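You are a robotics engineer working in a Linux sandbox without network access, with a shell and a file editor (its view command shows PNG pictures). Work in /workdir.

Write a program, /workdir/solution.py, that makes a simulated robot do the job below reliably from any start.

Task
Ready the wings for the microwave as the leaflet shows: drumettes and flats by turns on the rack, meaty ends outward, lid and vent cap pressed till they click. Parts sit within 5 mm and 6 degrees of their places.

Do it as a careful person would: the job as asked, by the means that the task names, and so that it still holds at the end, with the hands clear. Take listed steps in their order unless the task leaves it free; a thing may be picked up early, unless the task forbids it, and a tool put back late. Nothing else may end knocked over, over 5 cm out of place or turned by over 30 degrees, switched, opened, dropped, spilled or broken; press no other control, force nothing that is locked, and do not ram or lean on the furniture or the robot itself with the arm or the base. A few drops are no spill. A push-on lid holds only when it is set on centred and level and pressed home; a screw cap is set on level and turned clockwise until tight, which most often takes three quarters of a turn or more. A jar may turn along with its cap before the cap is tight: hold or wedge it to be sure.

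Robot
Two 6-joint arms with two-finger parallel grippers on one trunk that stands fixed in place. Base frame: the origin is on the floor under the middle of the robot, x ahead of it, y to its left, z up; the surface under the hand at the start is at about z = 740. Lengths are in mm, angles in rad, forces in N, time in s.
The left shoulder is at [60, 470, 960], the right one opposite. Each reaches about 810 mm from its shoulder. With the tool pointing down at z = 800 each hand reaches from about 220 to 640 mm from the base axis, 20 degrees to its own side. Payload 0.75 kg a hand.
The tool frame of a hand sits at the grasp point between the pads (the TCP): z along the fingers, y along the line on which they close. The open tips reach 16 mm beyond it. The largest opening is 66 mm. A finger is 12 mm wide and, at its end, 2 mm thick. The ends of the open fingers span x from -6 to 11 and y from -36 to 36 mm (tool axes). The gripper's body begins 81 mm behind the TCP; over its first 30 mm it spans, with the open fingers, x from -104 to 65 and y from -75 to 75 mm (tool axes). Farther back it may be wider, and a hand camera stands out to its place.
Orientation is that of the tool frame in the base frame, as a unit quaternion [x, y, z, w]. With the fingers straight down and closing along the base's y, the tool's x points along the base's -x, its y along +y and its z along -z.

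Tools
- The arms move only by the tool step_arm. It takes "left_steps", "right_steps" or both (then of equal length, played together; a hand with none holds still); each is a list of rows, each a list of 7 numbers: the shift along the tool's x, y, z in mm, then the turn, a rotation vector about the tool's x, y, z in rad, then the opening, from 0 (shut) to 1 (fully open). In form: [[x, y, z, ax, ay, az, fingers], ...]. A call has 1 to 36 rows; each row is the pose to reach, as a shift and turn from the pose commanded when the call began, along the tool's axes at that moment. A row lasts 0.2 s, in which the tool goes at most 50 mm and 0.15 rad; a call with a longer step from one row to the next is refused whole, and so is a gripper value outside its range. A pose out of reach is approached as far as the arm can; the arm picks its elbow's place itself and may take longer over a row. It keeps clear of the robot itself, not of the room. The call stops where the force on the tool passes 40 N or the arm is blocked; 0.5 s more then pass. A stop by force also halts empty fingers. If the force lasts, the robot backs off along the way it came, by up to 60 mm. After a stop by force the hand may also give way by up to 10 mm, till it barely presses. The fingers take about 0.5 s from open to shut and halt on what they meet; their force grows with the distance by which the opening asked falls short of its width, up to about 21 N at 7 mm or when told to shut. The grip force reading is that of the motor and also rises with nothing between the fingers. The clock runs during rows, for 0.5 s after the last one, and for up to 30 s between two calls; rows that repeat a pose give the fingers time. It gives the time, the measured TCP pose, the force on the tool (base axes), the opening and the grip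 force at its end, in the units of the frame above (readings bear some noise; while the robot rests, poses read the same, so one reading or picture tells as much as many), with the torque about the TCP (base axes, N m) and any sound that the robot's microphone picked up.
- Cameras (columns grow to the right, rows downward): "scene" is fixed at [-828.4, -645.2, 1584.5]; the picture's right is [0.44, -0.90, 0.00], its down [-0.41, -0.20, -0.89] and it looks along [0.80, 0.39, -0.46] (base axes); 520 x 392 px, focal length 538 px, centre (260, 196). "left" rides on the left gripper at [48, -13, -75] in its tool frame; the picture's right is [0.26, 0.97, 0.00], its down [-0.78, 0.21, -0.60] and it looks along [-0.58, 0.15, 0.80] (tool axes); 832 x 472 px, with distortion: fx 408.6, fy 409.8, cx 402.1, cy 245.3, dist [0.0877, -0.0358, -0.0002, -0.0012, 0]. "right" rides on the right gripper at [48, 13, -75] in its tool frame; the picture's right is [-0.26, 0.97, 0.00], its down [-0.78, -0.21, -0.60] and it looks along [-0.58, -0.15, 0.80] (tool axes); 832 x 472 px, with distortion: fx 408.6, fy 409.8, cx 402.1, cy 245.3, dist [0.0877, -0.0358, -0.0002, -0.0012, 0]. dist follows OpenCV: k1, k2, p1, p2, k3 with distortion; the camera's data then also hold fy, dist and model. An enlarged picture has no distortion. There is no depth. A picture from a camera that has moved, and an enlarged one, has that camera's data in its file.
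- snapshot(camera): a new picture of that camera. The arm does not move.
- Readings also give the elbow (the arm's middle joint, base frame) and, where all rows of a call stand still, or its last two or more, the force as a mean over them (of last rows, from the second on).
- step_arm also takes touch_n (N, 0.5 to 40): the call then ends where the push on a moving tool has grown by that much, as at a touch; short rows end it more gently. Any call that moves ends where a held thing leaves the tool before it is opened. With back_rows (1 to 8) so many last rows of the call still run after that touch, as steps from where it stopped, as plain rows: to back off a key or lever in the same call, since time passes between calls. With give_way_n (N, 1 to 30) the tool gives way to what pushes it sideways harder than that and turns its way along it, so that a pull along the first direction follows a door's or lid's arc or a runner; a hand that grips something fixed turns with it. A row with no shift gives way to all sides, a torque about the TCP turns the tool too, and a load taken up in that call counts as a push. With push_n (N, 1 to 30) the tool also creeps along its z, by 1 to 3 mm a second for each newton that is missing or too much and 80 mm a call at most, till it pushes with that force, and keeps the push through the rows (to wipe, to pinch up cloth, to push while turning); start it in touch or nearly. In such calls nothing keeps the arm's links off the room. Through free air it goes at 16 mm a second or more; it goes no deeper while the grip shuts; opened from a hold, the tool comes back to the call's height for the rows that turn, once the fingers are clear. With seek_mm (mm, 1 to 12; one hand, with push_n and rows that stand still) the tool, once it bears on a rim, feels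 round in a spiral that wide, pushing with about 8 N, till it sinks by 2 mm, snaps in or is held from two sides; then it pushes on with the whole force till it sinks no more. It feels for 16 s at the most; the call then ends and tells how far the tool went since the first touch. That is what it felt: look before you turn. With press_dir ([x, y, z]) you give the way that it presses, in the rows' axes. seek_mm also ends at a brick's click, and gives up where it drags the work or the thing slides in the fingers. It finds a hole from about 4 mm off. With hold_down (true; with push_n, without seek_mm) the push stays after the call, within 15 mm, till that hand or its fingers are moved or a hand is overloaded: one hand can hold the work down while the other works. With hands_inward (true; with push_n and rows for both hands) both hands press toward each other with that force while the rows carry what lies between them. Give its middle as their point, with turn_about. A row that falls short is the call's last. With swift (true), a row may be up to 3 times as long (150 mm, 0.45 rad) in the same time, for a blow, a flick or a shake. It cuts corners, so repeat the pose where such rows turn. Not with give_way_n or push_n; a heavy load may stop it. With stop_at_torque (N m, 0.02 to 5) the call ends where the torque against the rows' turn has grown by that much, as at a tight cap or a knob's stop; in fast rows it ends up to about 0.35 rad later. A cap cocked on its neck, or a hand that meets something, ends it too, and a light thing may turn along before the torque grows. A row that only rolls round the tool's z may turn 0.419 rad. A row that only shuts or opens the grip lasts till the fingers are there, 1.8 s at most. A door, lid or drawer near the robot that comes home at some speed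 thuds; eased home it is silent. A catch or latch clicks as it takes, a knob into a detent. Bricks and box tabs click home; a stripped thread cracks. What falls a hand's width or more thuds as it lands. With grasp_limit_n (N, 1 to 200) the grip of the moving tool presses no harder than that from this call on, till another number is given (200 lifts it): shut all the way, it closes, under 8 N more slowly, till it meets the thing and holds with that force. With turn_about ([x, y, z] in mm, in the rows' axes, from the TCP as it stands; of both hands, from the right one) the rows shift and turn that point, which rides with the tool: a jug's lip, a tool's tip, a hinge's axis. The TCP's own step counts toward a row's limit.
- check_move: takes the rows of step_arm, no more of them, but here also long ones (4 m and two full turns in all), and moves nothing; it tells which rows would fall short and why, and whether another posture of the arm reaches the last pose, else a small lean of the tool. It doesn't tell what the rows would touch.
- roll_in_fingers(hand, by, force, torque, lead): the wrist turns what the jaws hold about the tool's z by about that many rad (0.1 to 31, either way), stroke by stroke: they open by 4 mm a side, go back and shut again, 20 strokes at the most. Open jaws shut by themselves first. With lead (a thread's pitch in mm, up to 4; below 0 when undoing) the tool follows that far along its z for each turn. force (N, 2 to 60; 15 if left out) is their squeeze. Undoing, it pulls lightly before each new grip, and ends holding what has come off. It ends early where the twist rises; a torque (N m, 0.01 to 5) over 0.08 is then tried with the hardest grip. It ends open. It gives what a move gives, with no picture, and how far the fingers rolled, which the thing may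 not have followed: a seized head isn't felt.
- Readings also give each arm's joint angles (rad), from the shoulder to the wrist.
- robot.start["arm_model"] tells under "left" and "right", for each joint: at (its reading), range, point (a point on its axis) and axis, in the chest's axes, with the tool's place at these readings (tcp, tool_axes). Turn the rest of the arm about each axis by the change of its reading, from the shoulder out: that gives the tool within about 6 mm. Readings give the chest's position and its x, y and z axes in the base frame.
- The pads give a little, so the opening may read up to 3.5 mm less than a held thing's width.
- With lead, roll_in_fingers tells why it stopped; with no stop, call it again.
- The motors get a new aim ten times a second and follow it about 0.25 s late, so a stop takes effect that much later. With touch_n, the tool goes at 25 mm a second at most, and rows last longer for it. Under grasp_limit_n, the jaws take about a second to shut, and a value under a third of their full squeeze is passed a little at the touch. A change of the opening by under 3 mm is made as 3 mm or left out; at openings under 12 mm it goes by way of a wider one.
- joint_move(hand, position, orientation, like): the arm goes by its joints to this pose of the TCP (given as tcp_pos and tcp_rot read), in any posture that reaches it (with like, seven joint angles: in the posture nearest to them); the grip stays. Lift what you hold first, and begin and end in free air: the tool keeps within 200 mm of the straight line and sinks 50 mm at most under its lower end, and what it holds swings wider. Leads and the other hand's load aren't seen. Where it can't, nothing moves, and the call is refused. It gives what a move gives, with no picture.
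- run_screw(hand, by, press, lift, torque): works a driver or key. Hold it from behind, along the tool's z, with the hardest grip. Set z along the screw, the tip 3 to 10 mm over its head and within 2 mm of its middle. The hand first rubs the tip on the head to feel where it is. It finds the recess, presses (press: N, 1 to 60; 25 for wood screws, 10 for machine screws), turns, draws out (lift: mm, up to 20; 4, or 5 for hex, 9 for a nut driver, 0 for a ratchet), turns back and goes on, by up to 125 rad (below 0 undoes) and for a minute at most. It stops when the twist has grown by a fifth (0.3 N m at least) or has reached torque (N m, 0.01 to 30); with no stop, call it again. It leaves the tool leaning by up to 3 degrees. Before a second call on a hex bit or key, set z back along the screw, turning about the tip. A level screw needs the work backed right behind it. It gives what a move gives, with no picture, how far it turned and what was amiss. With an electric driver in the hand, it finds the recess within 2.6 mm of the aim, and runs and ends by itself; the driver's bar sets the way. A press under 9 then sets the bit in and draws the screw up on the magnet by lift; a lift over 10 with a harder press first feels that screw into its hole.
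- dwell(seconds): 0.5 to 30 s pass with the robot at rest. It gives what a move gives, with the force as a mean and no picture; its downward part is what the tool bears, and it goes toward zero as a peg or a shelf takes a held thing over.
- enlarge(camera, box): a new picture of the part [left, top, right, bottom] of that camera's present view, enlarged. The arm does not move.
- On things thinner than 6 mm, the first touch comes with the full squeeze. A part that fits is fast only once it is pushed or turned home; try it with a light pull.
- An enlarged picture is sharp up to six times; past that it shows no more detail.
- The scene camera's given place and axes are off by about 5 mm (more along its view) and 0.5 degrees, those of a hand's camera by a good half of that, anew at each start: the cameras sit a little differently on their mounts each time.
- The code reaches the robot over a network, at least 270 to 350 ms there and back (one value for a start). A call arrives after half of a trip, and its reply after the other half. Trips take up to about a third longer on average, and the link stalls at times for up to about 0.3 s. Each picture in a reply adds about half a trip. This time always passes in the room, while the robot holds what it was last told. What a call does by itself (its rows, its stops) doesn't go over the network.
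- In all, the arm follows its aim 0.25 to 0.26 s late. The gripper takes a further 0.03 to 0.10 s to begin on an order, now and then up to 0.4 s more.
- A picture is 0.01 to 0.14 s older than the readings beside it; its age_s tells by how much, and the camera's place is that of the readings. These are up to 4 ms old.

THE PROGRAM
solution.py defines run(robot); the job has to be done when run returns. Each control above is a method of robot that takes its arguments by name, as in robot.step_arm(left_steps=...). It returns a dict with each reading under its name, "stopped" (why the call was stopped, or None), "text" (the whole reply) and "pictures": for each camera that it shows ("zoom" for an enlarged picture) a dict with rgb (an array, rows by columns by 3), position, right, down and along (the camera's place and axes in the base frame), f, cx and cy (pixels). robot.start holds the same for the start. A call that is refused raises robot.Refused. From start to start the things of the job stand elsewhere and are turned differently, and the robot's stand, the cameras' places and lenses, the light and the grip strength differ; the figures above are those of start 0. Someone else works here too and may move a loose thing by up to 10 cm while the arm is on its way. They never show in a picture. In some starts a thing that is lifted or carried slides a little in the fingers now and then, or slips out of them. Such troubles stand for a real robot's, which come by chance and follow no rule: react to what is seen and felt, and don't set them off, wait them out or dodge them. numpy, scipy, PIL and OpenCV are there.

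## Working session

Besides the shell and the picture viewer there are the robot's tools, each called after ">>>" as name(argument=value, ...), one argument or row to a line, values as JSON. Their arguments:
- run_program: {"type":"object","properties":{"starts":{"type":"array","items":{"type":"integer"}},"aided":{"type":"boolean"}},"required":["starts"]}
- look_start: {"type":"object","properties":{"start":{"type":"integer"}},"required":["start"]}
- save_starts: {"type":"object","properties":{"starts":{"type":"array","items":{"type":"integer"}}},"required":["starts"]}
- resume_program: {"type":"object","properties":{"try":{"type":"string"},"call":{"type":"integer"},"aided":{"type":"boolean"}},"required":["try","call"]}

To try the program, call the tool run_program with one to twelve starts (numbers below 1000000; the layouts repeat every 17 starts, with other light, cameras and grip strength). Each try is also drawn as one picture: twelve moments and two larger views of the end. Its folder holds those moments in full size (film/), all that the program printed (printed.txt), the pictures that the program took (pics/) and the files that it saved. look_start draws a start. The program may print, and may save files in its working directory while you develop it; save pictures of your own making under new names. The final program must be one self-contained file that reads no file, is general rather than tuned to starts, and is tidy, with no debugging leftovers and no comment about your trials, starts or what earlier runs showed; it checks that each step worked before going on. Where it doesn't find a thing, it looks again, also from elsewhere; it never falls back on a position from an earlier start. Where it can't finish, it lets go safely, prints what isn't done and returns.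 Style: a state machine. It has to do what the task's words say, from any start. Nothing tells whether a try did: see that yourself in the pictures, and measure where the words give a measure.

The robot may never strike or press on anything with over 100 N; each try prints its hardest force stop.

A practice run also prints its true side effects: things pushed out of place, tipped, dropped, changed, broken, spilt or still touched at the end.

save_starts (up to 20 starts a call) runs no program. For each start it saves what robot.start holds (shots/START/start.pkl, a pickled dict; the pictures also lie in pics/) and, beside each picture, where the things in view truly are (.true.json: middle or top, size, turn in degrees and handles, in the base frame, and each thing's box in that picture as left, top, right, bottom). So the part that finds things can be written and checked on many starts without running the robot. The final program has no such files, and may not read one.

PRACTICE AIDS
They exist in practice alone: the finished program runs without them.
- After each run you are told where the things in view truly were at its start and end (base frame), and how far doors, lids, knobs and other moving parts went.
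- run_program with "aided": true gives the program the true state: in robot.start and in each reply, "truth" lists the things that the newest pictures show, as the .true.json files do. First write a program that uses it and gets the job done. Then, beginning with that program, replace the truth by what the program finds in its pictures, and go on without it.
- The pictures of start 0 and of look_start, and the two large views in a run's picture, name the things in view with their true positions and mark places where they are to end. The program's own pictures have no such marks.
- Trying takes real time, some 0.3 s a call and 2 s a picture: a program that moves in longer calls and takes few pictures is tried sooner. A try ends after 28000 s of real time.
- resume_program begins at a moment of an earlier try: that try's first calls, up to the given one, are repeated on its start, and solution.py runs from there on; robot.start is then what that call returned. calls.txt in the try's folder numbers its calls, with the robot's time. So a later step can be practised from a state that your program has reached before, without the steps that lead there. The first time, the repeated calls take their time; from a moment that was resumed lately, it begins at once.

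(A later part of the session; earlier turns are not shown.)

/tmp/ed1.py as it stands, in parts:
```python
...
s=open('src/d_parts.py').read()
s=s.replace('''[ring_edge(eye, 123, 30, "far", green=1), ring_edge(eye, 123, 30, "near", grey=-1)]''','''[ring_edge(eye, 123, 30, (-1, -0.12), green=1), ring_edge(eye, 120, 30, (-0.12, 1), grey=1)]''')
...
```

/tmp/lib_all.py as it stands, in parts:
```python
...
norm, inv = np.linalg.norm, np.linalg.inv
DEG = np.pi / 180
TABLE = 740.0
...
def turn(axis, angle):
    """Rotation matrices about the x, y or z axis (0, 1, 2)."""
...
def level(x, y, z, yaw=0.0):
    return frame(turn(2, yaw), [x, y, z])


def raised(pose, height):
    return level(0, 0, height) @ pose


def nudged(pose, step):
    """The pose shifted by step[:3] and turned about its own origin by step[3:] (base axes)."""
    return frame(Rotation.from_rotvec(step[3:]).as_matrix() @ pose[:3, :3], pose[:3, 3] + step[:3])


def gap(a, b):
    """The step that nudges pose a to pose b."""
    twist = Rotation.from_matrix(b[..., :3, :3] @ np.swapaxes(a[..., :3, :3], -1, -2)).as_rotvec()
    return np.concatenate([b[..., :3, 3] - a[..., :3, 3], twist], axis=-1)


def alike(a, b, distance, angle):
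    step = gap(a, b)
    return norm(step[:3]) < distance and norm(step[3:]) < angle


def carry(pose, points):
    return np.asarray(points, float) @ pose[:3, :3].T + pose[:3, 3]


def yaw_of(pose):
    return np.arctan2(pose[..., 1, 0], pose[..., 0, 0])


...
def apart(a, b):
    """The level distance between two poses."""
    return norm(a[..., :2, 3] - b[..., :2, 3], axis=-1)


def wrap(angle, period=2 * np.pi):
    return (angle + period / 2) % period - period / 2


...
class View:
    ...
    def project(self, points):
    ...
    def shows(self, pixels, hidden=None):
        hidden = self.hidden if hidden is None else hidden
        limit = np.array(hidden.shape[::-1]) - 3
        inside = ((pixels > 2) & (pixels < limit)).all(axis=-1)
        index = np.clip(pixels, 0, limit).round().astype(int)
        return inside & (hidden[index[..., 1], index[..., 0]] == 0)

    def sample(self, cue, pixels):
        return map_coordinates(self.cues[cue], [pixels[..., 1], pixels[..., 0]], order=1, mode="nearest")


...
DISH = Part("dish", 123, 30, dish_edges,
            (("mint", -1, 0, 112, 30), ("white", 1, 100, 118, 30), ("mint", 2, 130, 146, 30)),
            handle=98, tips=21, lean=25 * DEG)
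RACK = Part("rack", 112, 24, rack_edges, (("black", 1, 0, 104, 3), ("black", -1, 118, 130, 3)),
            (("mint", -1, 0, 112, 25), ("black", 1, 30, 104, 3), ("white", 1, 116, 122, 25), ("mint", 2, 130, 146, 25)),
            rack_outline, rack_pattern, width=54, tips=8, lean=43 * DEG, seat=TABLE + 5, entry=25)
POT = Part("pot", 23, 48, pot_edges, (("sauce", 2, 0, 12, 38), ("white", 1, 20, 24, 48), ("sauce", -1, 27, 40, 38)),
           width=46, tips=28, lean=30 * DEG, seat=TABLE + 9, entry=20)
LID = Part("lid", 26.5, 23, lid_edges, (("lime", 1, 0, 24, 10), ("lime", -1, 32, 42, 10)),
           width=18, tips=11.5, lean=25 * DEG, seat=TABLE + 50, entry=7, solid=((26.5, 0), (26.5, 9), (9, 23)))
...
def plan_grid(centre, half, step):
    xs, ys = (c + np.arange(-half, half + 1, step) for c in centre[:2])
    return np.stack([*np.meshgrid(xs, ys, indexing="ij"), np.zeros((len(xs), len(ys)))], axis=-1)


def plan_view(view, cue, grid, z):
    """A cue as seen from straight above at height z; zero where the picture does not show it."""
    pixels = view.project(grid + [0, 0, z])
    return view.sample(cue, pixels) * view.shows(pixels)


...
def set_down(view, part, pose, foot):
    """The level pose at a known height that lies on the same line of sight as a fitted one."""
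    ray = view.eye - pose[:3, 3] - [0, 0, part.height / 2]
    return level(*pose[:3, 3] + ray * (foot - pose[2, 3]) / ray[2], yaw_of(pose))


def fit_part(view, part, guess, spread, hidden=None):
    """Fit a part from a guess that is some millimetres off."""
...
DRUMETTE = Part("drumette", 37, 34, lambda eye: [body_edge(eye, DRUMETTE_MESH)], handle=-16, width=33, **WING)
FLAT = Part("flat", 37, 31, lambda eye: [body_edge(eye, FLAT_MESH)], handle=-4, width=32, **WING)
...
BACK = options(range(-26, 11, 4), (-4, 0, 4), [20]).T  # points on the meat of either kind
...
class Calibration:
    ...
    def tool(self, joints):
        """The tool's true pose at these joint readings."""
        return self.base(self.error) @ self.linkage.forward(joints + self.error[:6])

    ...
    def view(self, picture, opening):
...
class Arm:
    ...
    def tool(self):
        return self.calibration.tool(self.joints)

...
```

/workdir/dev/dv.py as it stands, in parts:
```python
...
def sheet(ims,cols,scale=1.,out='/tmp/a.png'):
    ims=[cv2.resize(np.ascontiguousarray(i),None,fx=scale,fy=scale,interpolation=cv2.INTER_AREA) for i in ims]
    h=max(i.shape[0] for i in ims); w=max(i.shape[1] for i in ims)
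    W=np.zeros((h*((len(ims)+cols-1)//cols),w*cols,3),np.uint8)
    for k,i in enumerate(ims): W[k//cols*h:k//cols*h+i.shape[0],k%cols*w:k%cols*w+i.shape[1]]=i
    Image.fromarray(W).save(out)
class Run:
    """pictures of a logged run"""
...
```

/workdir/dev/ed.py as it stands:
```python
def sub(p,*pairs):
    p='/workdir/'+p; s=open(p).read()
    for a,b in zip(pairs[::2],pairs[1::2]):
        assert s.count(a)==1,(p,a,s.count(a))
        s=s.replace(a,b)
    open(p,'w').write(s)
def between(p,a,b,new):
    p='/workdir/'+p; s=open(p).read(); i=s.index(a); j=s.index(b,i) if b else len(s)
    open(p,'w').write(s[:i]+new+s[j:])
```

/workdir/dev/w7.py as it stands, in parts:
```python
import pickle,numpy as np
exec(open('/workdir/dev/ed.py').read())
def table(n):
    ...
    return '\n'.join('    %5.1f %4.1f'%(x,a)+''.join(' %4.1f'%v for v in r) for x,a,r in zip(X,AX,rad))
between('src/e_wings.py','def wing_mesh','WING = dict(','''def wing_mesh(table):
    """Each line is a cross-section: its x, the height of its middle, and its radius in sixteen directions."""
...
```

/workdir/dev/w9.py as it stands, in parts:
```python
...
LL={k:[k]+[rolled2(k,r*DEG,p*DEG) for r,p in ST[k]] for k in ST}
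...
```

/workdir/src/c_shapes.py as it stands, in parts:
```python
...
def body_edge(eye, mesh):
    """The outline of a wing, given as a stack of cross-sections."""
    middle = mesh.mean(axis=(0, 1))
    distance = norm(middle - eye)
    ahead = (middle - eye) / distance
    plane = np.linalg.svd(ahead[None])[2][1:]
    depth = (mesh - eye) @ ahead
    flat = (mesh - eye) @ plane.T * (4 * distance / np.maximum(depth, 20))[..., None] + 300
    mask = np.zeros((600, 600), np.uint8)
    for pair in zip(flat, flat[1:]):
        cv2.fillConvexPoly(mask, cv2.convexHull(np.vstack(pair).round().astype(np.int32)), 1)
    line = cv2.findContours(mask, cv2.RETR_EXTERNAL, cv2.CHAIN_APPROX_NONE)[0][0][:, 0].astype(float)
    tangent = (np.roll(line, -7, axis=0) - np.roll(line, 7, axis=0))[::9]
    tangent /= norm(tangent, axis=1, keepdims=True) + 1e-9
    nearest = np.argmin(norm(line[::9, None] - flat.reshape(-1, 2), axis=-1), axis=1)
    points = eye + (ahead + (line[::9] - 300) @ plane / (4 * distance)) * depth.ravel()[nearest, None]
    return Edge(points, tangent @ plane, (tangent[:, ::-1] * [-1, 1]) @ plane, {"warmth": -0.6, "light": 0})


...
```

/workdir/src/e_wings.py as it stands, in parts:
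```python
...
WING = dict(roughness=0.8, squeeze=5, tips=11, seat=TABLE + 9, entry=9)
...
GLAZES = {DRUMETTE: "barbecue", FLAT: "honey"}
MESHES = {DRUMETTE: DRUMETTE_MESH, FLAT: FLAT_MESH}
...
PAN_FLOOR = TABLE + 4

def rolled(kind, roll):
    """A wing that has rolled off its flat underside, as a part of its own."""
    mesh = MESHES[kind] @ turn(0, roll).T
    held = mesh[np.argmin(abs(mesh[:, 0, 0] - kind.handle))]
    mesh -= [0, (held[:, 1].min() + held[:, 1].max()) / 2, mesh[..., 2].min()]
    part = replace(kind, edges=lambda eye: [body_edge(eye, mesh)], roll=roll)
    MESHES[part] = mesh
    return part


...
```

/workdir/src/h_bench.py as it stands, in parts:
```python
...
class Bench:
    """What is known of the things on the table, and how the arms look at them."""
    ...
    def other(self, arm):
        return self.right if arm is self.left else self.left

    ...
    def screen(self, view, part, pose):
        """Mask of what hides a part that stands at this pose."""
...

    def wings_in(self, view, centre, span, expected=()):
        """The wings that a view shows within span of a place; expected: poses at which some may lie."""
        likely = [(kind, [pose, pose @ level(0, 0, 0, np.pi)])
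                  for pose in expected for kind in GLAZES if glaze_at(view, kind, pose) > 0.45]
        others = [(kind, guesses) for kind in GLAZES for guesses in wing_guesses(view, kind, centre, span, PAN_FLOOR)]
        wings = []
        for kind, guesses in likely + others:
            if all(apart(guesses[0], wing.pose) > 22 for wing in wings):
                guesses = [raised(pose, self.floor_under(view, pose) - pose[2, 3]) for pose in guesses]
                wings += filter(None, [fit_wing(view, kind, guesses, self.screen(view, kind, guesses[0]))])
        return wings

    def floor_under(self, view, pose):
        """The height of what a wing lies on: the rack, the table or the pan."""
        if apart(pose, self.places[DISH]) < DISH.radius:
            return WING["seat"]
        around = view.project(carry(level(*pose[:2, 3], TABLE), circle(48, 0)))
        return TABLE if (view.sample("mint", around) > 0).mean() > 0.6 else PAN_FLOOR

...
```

```bash
cd /workdir; cat > dev/w13.py <<'E'
__name__='x'
exec(open('/workdir/dev/w9.py').read())
def cases(runs):
  for run in runs:
    R=Run(run)
    for i in range(len(R)):
        w=R.looks[i]['width']; T=R.log[R.looks[i]['call']][2].get('truth') or []
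        ws=[t for t in T if ('drumette' in t['name'] or 'wing flat' in t['name']) and t['tilt']<3]
        if not ws or (w>60 and i%3): continue
        v=R.view(i)
        if 25<w<37: ws=[t for t in ws if norm(np.array(t['centre'])-v.tool[:3,3])<32]
        elif w>60: ws=[t for t in ws if abs(t['foot_top_z'][0]-744)<2][::2]
        else: continue
        for t in ws:
            kind=DRUMETTE if 'drumette' in t['name'] else FLAT
            P=level(*t['centre'][:2],t['foot_top_z'][0],t['yaw']*DEG)
            if w>60 and (v.shows(v.project(carry(P,BACK))).mean()<.8 or norm(v.eye-P[:3,3])>560): continue
            yield v,kind,P,'held' if w<60 else 'pan' if norm(v.eye-P[:3,3])<400 else 'far',run,i
CUES={'now':{"warmth":-0.6,"light":0},'warmth':{"warmth":-1},'w.6':{"warmth":-.6},'w1l':{"warmth":-1.5,"light":0}}
be=body_edge; cur={}
def body_edge(eye,mesh): return be(eye,mesh)._replace(cues=cur['c'])
rows=[]
for v,kind,P,ro,run,i in cases(sys.argv[2:]):
    d={}
    for n,c in CUES.items():
        cur['c']=c; out=[]
        for lie,p in [(l,P) for l in LL[kind]]+[(kind,P@level(0,0,0,np.pi))]:
            k=.06 if lie.roll else .03; f=fit_part(v,lie,p,[6,6,1.5 if ro!='held' else 4,k,k,.25],v.hidden); p=set_down(v,lie,f.pose,P[2,3])
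            out.append((f.share,np.degrees(wrap(yaw_of(p)-yaw_of(P))),*(inv(P)@p)[:2,3]))
        d[n]=np.array(out)
    rows.append((kind.name,ro,run,i,norm(v.eye-P[:3,3]),d))
pickle.dump(rows,open('/tmp/w13_%s.pkl'%sys.argv[1],'wb'))
E
(python3 dev/w13.py 0 025_start32 025_start30  & python3 dev/w13.py 1 025_start39 024_start27; wait)
cat > /tmp/q.py <<'E'
import pickle,numpy as np
np.set_printoptions(precision=2,suppress=True,linewidth=190)
R=pickle.load(open('/tmp/w13_0.pkl','rb'))+pickle.load(open('/tmp/w13_1.pkl','rb'))
for k in ('drumette','flat'):
  for ro in ('held','pan','far'):
    m=[r for r in R if r[0]==k and r[1]==ro]; print(k,ro,len(m))
    for n in m[0][5] if m else ():
        A=np.array([r[5][n] for r in m]); up=A[:,0,0]; o=A[:,1:-1,0].max(1)
        print('  %7s'%n,'up',np.percentile(up,[0,10,50]),'margin',np.percentile(up-o,[0,2,10,50]),'sure',np.percentile(up-A[:,-1,0],[0,10,50]),'yaw %.2f %.2f'%(A[:,0,1].mean(0),A[:,0,1].std(0)))
E
python3 /tmp/q.py
```

```text
drumette held 84
      now up [0.31 0.48 0.8 ] margin [-0.28 -0.24 -0.11  0.18] sure [-0.08  0.15  0.44] yaw -0.87 2.60
   warmth up [0.12 0.49 0.7 ] margin [-0.5  -0.29 -0.03  0.19] sure [-0.11  0.24  0.47] yaw -0.47 1.87
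      w.6 up [0.12 0.48 0.73] margin [-0.3  -0.2   0.02  0.21] sure [0.04 0.33 0.57] yaw -0.42 1.62
      w1l up [0.36 0.49 0.78] margin [-0.28 -0.22 -0.08  0.16] sure [-0.16  0.1   0.31] yaw -0.52 2.57
drumette pan 9
      now up [0.71 0.72 0.77] margin [0.25 0.25 0.25 0.29] sure [0.44 0.45 0.51] yaw -0.24 0.49
   warmth up [0.64 0.66 0.74] margin [0.25 0.26 0.29 0.4 ] sure [0.47 0.47 0.52] yaw -0.52 0.54
      w.6 up [0.61 0.62 0.73] margin [0.29 0.3  0.31 0.4 ] sure [0.45 0.46 0.54] yaw -0.48 0.49
      w1l up [0.71 0.71 0.75] margin [0.22 0.22 0.23 0.3 ] sure [0.29 0.34 0.45] yaw -0.25 0.46
drumette far 17
      now up [0.25 0.26 0.75] margin [-0.11 -0.1  -0.04  0.16] sure [-0.04  0.04  0.32] yaw -1.56 6.33
   warmth up [0.04 0.1  0.52] margin [-0.13 -0.12 -0.09  0.1 ] sure [-0.3  -0.05  0.22] yaw -0.82 3.62
      w.6 up [0.05 0.09 0.5 ] margin [-0.12 -0.11 -0.09  0.08] sure [-0.18 -0.04  0.22] yaw -2.13 4.99
      w1l up [0.16 0.34 0.69] margin [-0.06 -0.06 -0.03  0.11] sure [-0.07  0.02  0.36] yaw -0.67 4.86
flat held 80
      now up [0.27 0.53 0.85] margin [-0.19 -0.17 -0.07  0.22] sure [-0.16 -0.02  0.22] yaw -0.37 3.35
   warmth up [0.27 0.44 0.83] margin [-0.19 -0.13 -0.05  0.26] sure [-0.17 -0.03  0.25] yaw -0.61 2.90
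      w.6 up [0.23 0.43 0.84] margin [-0.39 -0.21 -0.06  0.28] sure [-0.13  0.01  0.26] yaw -0.59 3.11
      w1l up [0.28 0.53 0.84] margin [-0.16 -0.15 -0.07  0.21] sure [-0.14  0.01  0.23] yaw -0.11 3.40
flat pan 32
      now up [0.51 0.76 0.83] margin [0.04 0.09 0.19 0.34] sure [0.02 0.27 0.36] yaw -0.48 0.94
   warmth up [0.4  0.68 0.77] margin [0.03 0.07 0.13 0.33] sure [0.02 0.14 0.35] yaw -0.67 0.62
      w.6 up [0.4  0.68 0.77] margin [0.03 0.07 0.17 0.32] sure [0.02 0.14 0.35] yaw -0.67 0.62
      w1l up [0.4  0.71 0.8 ] margin [-0.01  0.1   0.21  0.31] sure [-0.05  0.22  0.33] yaw -0.58 0.52
flat far 7
      now up [0.25 0.26 0.37] margin [-0.14 -0.14 -0.14 -0.1 ] sure [-0.27 -0.22  0.01] yaw -3.18 4.82
   warmth up [0.3  0.34 0.54] margin [-0.08 -0.07 -0.01  0.12] sure [0.01 0.05 0.31] yaw -3.70 6.31
      w.6 up [0.3  0.34 0.54] margin [-0.05 -0.04 -0.    0.16] sure [0.01 0.04 0.37] yaw -3.70 6.31
      w1l up [0.38 0.41 0.58] margin [-0.07 -0.06 -0.    0.2 ] sure [-0.08  0.01  0.29] yaw -4.59 6.70
```

```bash
cd /workdir; cp -r src /tmp/src_before_right; cat > /tmp/e1.py <<'E'
exec(open('/workdir/dev/ed.py').read())
sub('src/c_shapes.py','{"warmth": -0.6, "light": 0})','{"warmth": -0.8})')
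s=open('src/e_wings.py').read(); i=s.index('def rolled(')
open('src/e_wings.py','w').write(s[:i]+'''def rolled(kind, roll, pitch):
    """A wing that has rolled off its flat underside, as a part of its own."""
    mesh = MESHES[kind] @ (turn(1, pitch) @ turn(0, roll)).T
    held = mesh[np.argmin(abs(mesh[:, 0, 0] - kind.handle))]
    mesh -= [0, (held[:, 1].min() + held[:, 1].max()) / 2, mesh[..., 2].min()]
    part = replace(kind, edges=lambda eye: [body_edge(eye, mesh)], roll=roll)
    MESHES[part] = mesh
    return part


# The ways in which a wing can come to rest: upright, or with a roll and a pitch (in degrees).
LIES = {kind: [kind] + [rolled(kind, roll * DEG, pitch * DEG) for roll, pitch in rests] for kind, rests in (
    (DRUMETTE, ((-41, 4), (53, 4), (-98, 5), (89, 8))),
    (FLAT, ((-48, -4), (68, 3), (-104, 3), (105, 0), (-135, 14), (154, 4))))}

# The wings' places in the frame of the rack.
BAYS = [level(0, 0, 0, k * np.pi / 4) @ level(71, 0, WING["seat"] - RACK.seat, np.pi) for k in range(8)]

# lie: None where none fits, as for a wing that leans on something. share: how much of its outline fits the picture.
# sure: how much better it fits than it would the other way round.
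Wing = namedtuple("Wing", "kind lie pose share sure")
GOOD_SHARE = 0.62
WING_SPACING = 27  # sightings that are nearer to each other show one wing


def glaze_at(view, kind, pose):
    """How much of the back of a wing at this pose is seen to have the kind's glaze."""
    pixels = view.project(carry(pose, BACK))
    return ((view.sample(GLAZES[kind], pixels) > 0) & view.shows(pixels)).mean()


def seen_empty(view, bay):
    """Whether a bay is in plain view with no wing in it."""
    shown = view.shows(view.project(carry(bay, BACK))).mean()
    return shown > 0.65 and sum(glaze_at(view, kind, bay) for kind in GLAZES) < 0.15


def wing_guesses(view, kind, centre, span, foot):
    """For each oval of the kind's glaze within span of the centre, the two ways in which a wing may lie there."""
    grid, around = plan_grid(centre, span + 50, 2.0), plan_grid((0, 0), 50, 2.0)
    glaze = plan_view(view, GLAZES[kind], grid, foot + 17).astype(np.float32)
    glaze = cv2.morphologyEx(np.sign(glaze), cv2.MORPH_CLOSE, np.ones((3, 3)))
    yaws, scores = np.arange(24) * np.pi / 24, []
    for yaw in yaws:
        size = norm((around @ turn(2, yaw))[..., :2] / [35 + 0.4 * kind.handle, 15], axis=-1)
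        oval, rim = size < 1, abs(size - 1.3) < 0.15
        scores.append(cv2.filter2D(glaze, -1, oval / oval.sum() - 0.5 * rim / rim.sum()))
    score, yaw = np.max(scores, axis=0), yaws[np.argmax(scores, axis=0)]
    score[norm(grid[..., :2] - centre[:2], axis=-1) > span + 12] = 0
    while score.max() > 0.75:
        best = np.unravel_index(np.argmax(score), score.shape)
        yield [level(*grid[best][:2], foot, yaw[best] + way) @ level(-0.6 * kind.handle, 0, 0) for way in (0, np.pi)]
        score[norm((grid - grid[best]) @ turn(2, yaw[best]) / [50, WING_SPACING, 1], axis=-1) < 1] = 0


def fit_wing(view, kind, guesses, hidden):
    """The wing at one of two guesses. It is taken to be upright unless another lie fits clearly better."""
    wings = [Wing(kind, None, guesses[0], 0.0, 0.0)]
    for lie in LIES[kind]:
        rocking = 0.06 if lie.roll else 0.03
        worse, better = sorted((fit_part(view, lie, guess, [6, 6, 1.5, rocking, rocking, 0.25], hidden)
                                for guess in guesses), key=lambda fit: fit.share)
        share = better.share - 0.1 * bool(lie.roll)
        if share > 0.42 and better.count > 25:
            pose = set_down(view, lie, better.pose, guesses[0][2, 3])
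            wings.append(Wing(kind, lie, pose, share, better.share - worse.share))
            if share > GOOD_SHARE:
                break
    return max(wings, key=lambda wing: wing.share)


def consensus(sightings):
    """One wing for each cluster of sightings: the mean of those that agree with the best supported one."""
    def agreeing(wing):
        return [other for other in sightings if other.lie is wing.lie and alike(wing.pose, other.pose, 10, 0.3)]

    wings = []
    for wing in sorted(sightings, key=lambda wing: -sum(w.share ** 3 + w.sure / 4 for w in agreeing(wing))):
        if all(apart(wing.pose, other.pose) > WING_SPACING for other in wings):
            step = np.mean([gap(wing.pose, other.pose) for other in agreeing(wing)], axis=0)
            wings.append(wing._replace(pose=nudged(wing.pose, step)))
    return wings
''')
between('src/h_bench.py','    def wings_in(','    def floor_under','''    def wings_in(self, view, centre, span, expected=()):
        """The wings that a view shows within span of a place; expected: poses at which some may lie."""
        likely = [(kind, [pose, pose @ level(0, 0, 0, np.pi)])
                  for pose in expected for kind in GLAZES if glaze_at(view, kind, pose) > 0.45]
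        others = [(kind, guesses) for kind in GLAZES for guesses in wing_guesses(view, kind, centre, span, PAN_FLOOR)]
        wings = []
        for number, (kind, guesses) in enumerate(likely + others):
            if all(apart(guesses[0], wing.pose) > WING_SPACING for wing in wings if wing.share > GOOD_SHARE):
                guesses = [raised(pose, self.floor_under(view, pose) - pose[2, 3]) for pose in guesses]
                hidden = self.screen(view, kind, guesses[0])
                wing = fit_wing(view, kind, guesses, hidden)
                in_full = all(view.shows(view.project(carry(pose, 1.2 * BACK)), hidden).all() for pose in guesses)
                if wing.lie or (in_full and number >= len(likely)):
                    wings.append(wing)
        return [max((other for other in wings if apart(other.pose, wing.pose) < WING_SPACING),
                    key=lambda other: other.share) for wing in consensus(wings)]

''')
E
python3 /tmp/e1.py
cat > dev/w14.py <<'E'
# wings_in against the truth on logged views
exec(open('/workdir/dev/dv.py').read())
import time
rows=[]
for run in sys.argv[3:]:
    R=Run(run); T={}
    for i in range(len(R)):
        tr=R.log[R.looks[i]['call']][2].get('truth') or []
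        for t in tr: T[t['name']]=t
        if R.looks[i]['width']<60 or i%int(sys.argv[2]) or not {'sauce pot lid','crisping rack'}<=set(T) or T['sauce pot lid']['centre'][2]<790: continue
        if 'splash cover' in T and T['splash cover']['centre'][2]>795: continue
        v=R.view(i); B=Bench.__new__(Bench); B.platter=[DISH,RACK,POT,LID]; t=T['crisping rack']
        B.places={p:level(*t['centre'][:2],p.seat,t['yaw']*DEG) for p in B.platter}
        if any(x['name']=='crisping rack' for x in tr):
            f=fit_part(v,RACK,B.places[RACK],[6,6,1.5,.008,.008,.05],B.screen(v,RACK,B.places[RACK]))
            if f.share>.55 and f.count>60: B.places={p:level(*f.pose[:2,3],p.seat,yaw_of(f.pose)) for p in B.platter}
        ws=[t for t in tr if 'drumette' in t['name'] or 'wing flat' in t['name']]
        mid=v.eye+v.pose[:3,2]*(TABLE-v.eye[2])/v.pose[2,2]; t0=time.time()
        found=B.wings_in(v,mid,260,[B.places[RACK]@b for b in BAYS]); dt=time.time()-t0; used=set()
        for t in ws:
            kind=DRUMETTE if 'drumette' in t['name'] else FLAT; P=level(*t['centre'][:2],max(740,t['foot_top_z'][0]),t['yaw']*DEG)
            vis=v.shows(v.project(carry(P,BACK)),B.screen(v,kind,P)).mean()
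            m=[k for k,w in enumerate(found) if w.kind is kind and apart(w.pose,P)<30]; used|=set(m); w=found[m[0]] if m else None
            rows.append(dict(run=run,i=i,kind=kind.name,d=norm(v.eye-P[:3,3]),vis=vis,z=P[2,3],tilt=t['tilt'],off=norm(P[:2,3]-mid[:2]),dt=dt,
                res='none' if w is None else 'unclear' if w.lie is None else 'rolled' if w.lie.roll else 'flip' if abs(wrap(yaw_of(w.pose)-yaw_of(P)))>1.5 else 'off' if abs(wrap(yaw_of(w.pose)-yaw_of(P)))>.1 else 'ok',share=w and w.share))
        for k,w in enumerate(found):
            if k not in used: print('FALSE',run,i,w.kind.name,w.lie and round(w.lie.roll/DEG),w.pose[:3,3],round(w.share,2),'nearest true %.0f'%min([norm(w.pose[:2,3]-t['centre'][:2]) for t in ws]+[999]))
pickle.dump(rows,open('/tmp/w14_%s.pkl'%sys.argv[1],'wb'))
E
cat > dev/w14q.py <<'E'
import pickle,numpy as np,collections
R=pickle.load(open('/tmp/w14_0.pkl','rb'))+pickle.load(open('/tmp/w14_1.pkl','rb'))
print('dt',np.percentile([r['dt'] for r in R],[50,100]))
for k in ('drumette','flat'):
  for z in (744,749):
    for lo,hi in ((0,220),(220,400),(400,900)):
      for a,b in ((.95,1.1),(.5,.95)):
        m=[r for r in R if r['kind']==k and abs(r['z']-z)<2 and lo<r['d']<=hi and r['tilt']<4 and a<r['vis']<=b and r['off']<250]
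        if m: print(k,z,lo,a,dict(collections.Counter(r['res'] for r in m)))
print(collections.Counter(r['res'] for r in R if r['tilt']>20 and r['vis']>.5))
E
(python3 dev/w14.py 0 2 025_start22 025_start30 025_start32 & python3 dev/w14.py 1 2 025_start39 025_start47 024_start27; wait); python3 dev/w14q.py
```

```text
dt [2.55662513 7.9576714 ]
drumette 744 0 0.95 {'ok': 12}
drumette 744 0 0.5 {'unclear': 1, 'ok': 1, 'none': 1}
drumette 744 220 0.95 {'ok': 26, 'unclear': 3, 'off': 1}
drumette 744 220 0.5 {'none': 2, 'ok': 2}
drumette 744 400 0.95 {'ok': 18, 'off': 1, 'unclear': 1}
drumette 744 400 0.5 {'unclear': 1}
drumette 749 0 0.95 {'ok': 14}
drumette 749 0 0.5 {'ok': 4, 'unclear': 1, 'none': 1}
drumette 749 220 0.95 {'ok': 145, 'unclear': 2}
drumette 749 220 0.5 {'ok': 3, 'none': 2}
flat 744 0 0.95 {'ok': 18}
flat 744 0 0.5 {'none': 2, 'ok': 1}
flat 744 220 0.95 {'ok': 89, 'unclear': 9, 'rolled': 1, 'flip': 1}
flat 744 220 0.5 {'ok': 8, 'none': 2, 'flip': 1}
flat 744 400 0.95 {'none': 6, 'rolled': 4, 'off': 1, 'ok': 22, 'unclear': 5, 'flip': 1}
flat 744 400 0.5 {'unclear': 7, 'none': 6, 'flip': 1, 'rolled': 1}
flat 749 0 0.95 {'ok': 9}
flat 749 220 0.95 {'ok': 48}
flat 749 220 0.5 {'ok': 7, 'none': 3}
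Counter({'rolled': 22})
```

```bash
cd /workdir; cat > /tmp/q.py <<'E'
exec(open('/workdir/dev/dv.py').read())
R=pickle.load(open('/tmp/w14_0.pkl','rb'))+pickle.load(open('/tmp/w14_1.pkl','rb'))
m=[r for r in R if r['res']!='ok' and r['vis']>.95 and r['tilt']<4 and r['off']<250]
seen=[]
for r in m:
    print(r['run'],r['i'],r['kind'],round(r['d']),r['z'],r['res'],r['share'])
    if (r['run'],r['i']) not in seen: seen.append((r['run'],r['i']))
sheet([Run(a).view(i).rgb for a,i in seen[:12]],3,0.6); print(seen[:12])
E
python3 /tmp/q.py
```

```text
025_start22 58 flat 501 744.0 none None
025_start22 60 flat 629 744.0 rolled 0.4714285714285714
025_start22 70 flat 633 744.0 off 0.484375
025_start22 176 drumette 252 749.0 unclear 0.0
025_start30 58 flat 451 744.0 unclear 0.0
025_start30 60 flat 605 744.0 rolled 0.5
025_start30 68 flat 227 744.0 unclear 0.0
025_start30 92 flat 310 744.0 unclear 0.0
025_start30 92 drumette 365 744.0 unclear 0.0
025_start30 92 drumette 305 744.0 unclear 0.0
025_start30 92 flat 256 744.0 unclear 0.0
025_start32 58 flat 469 744.0 none None
025_start32 60 flat 633 744.0 rolled 0.4714285714285714
025_start32 62 flat 468 744.0 none None
025_start32 64 flat 469 744.0 none None
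025_start32 88 flat 411 744.0 unclear 0.0
025_start32 88 flat 354 744.0 unclear 0.0
025_start32 88 drumette 406 744.0 off 0.47368421052631576
025_start32 88 flat 471 744.0 unclear 0.0
025_start32 88 flat 298 744.0 unclear 0.0
025_start32 102 flat 223 744.0 unclear 0.0
025_start39 90 drumette 635 744.0 unclear 0.0
025_start39 90 flat 635 744.0 rolled 0.4714285714285714
025_start39 104 flat 250 744.0 rolled 0.4490196078431373
025_start39 194 drumette 257 749.0 unclear 0.0
025_start39 206 flat 504 744.0 unclear 0.0
025_start47 66 flat 435 744.0 unclear 0.0
025_start47 70 flat 435 744.0 none None
025_start47 72 flat 437 744.0 none None
025_start47 96 flat 365 744.0 unclear 0.0
025_start47 96 flat 308 744.0 unclear 0.0
025_start47 96 drumette 363 744.0 off 0.42857142857142855
025_start47 96 flat 424 744.0 flip 0.45614035087719296
025_start47 96 drumette 304 744.0 unclear 0.0
025_start47 96 flat 254 744.0 unclear 0.0
025_start47 110 flat 227 744.0 flip 0.5098039215686274
[('025_start22', 58), ('025_start22', 60), ('025_start22', 70), ('025_start22', 176), ('025_start30', 58), ('025_start30', 60), ('025_start30', 68), ('025_start30', 92), ('025_start32', 58), ('025_start32', 60), ('025_start32', 62), ('025_start32', 64)]
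```

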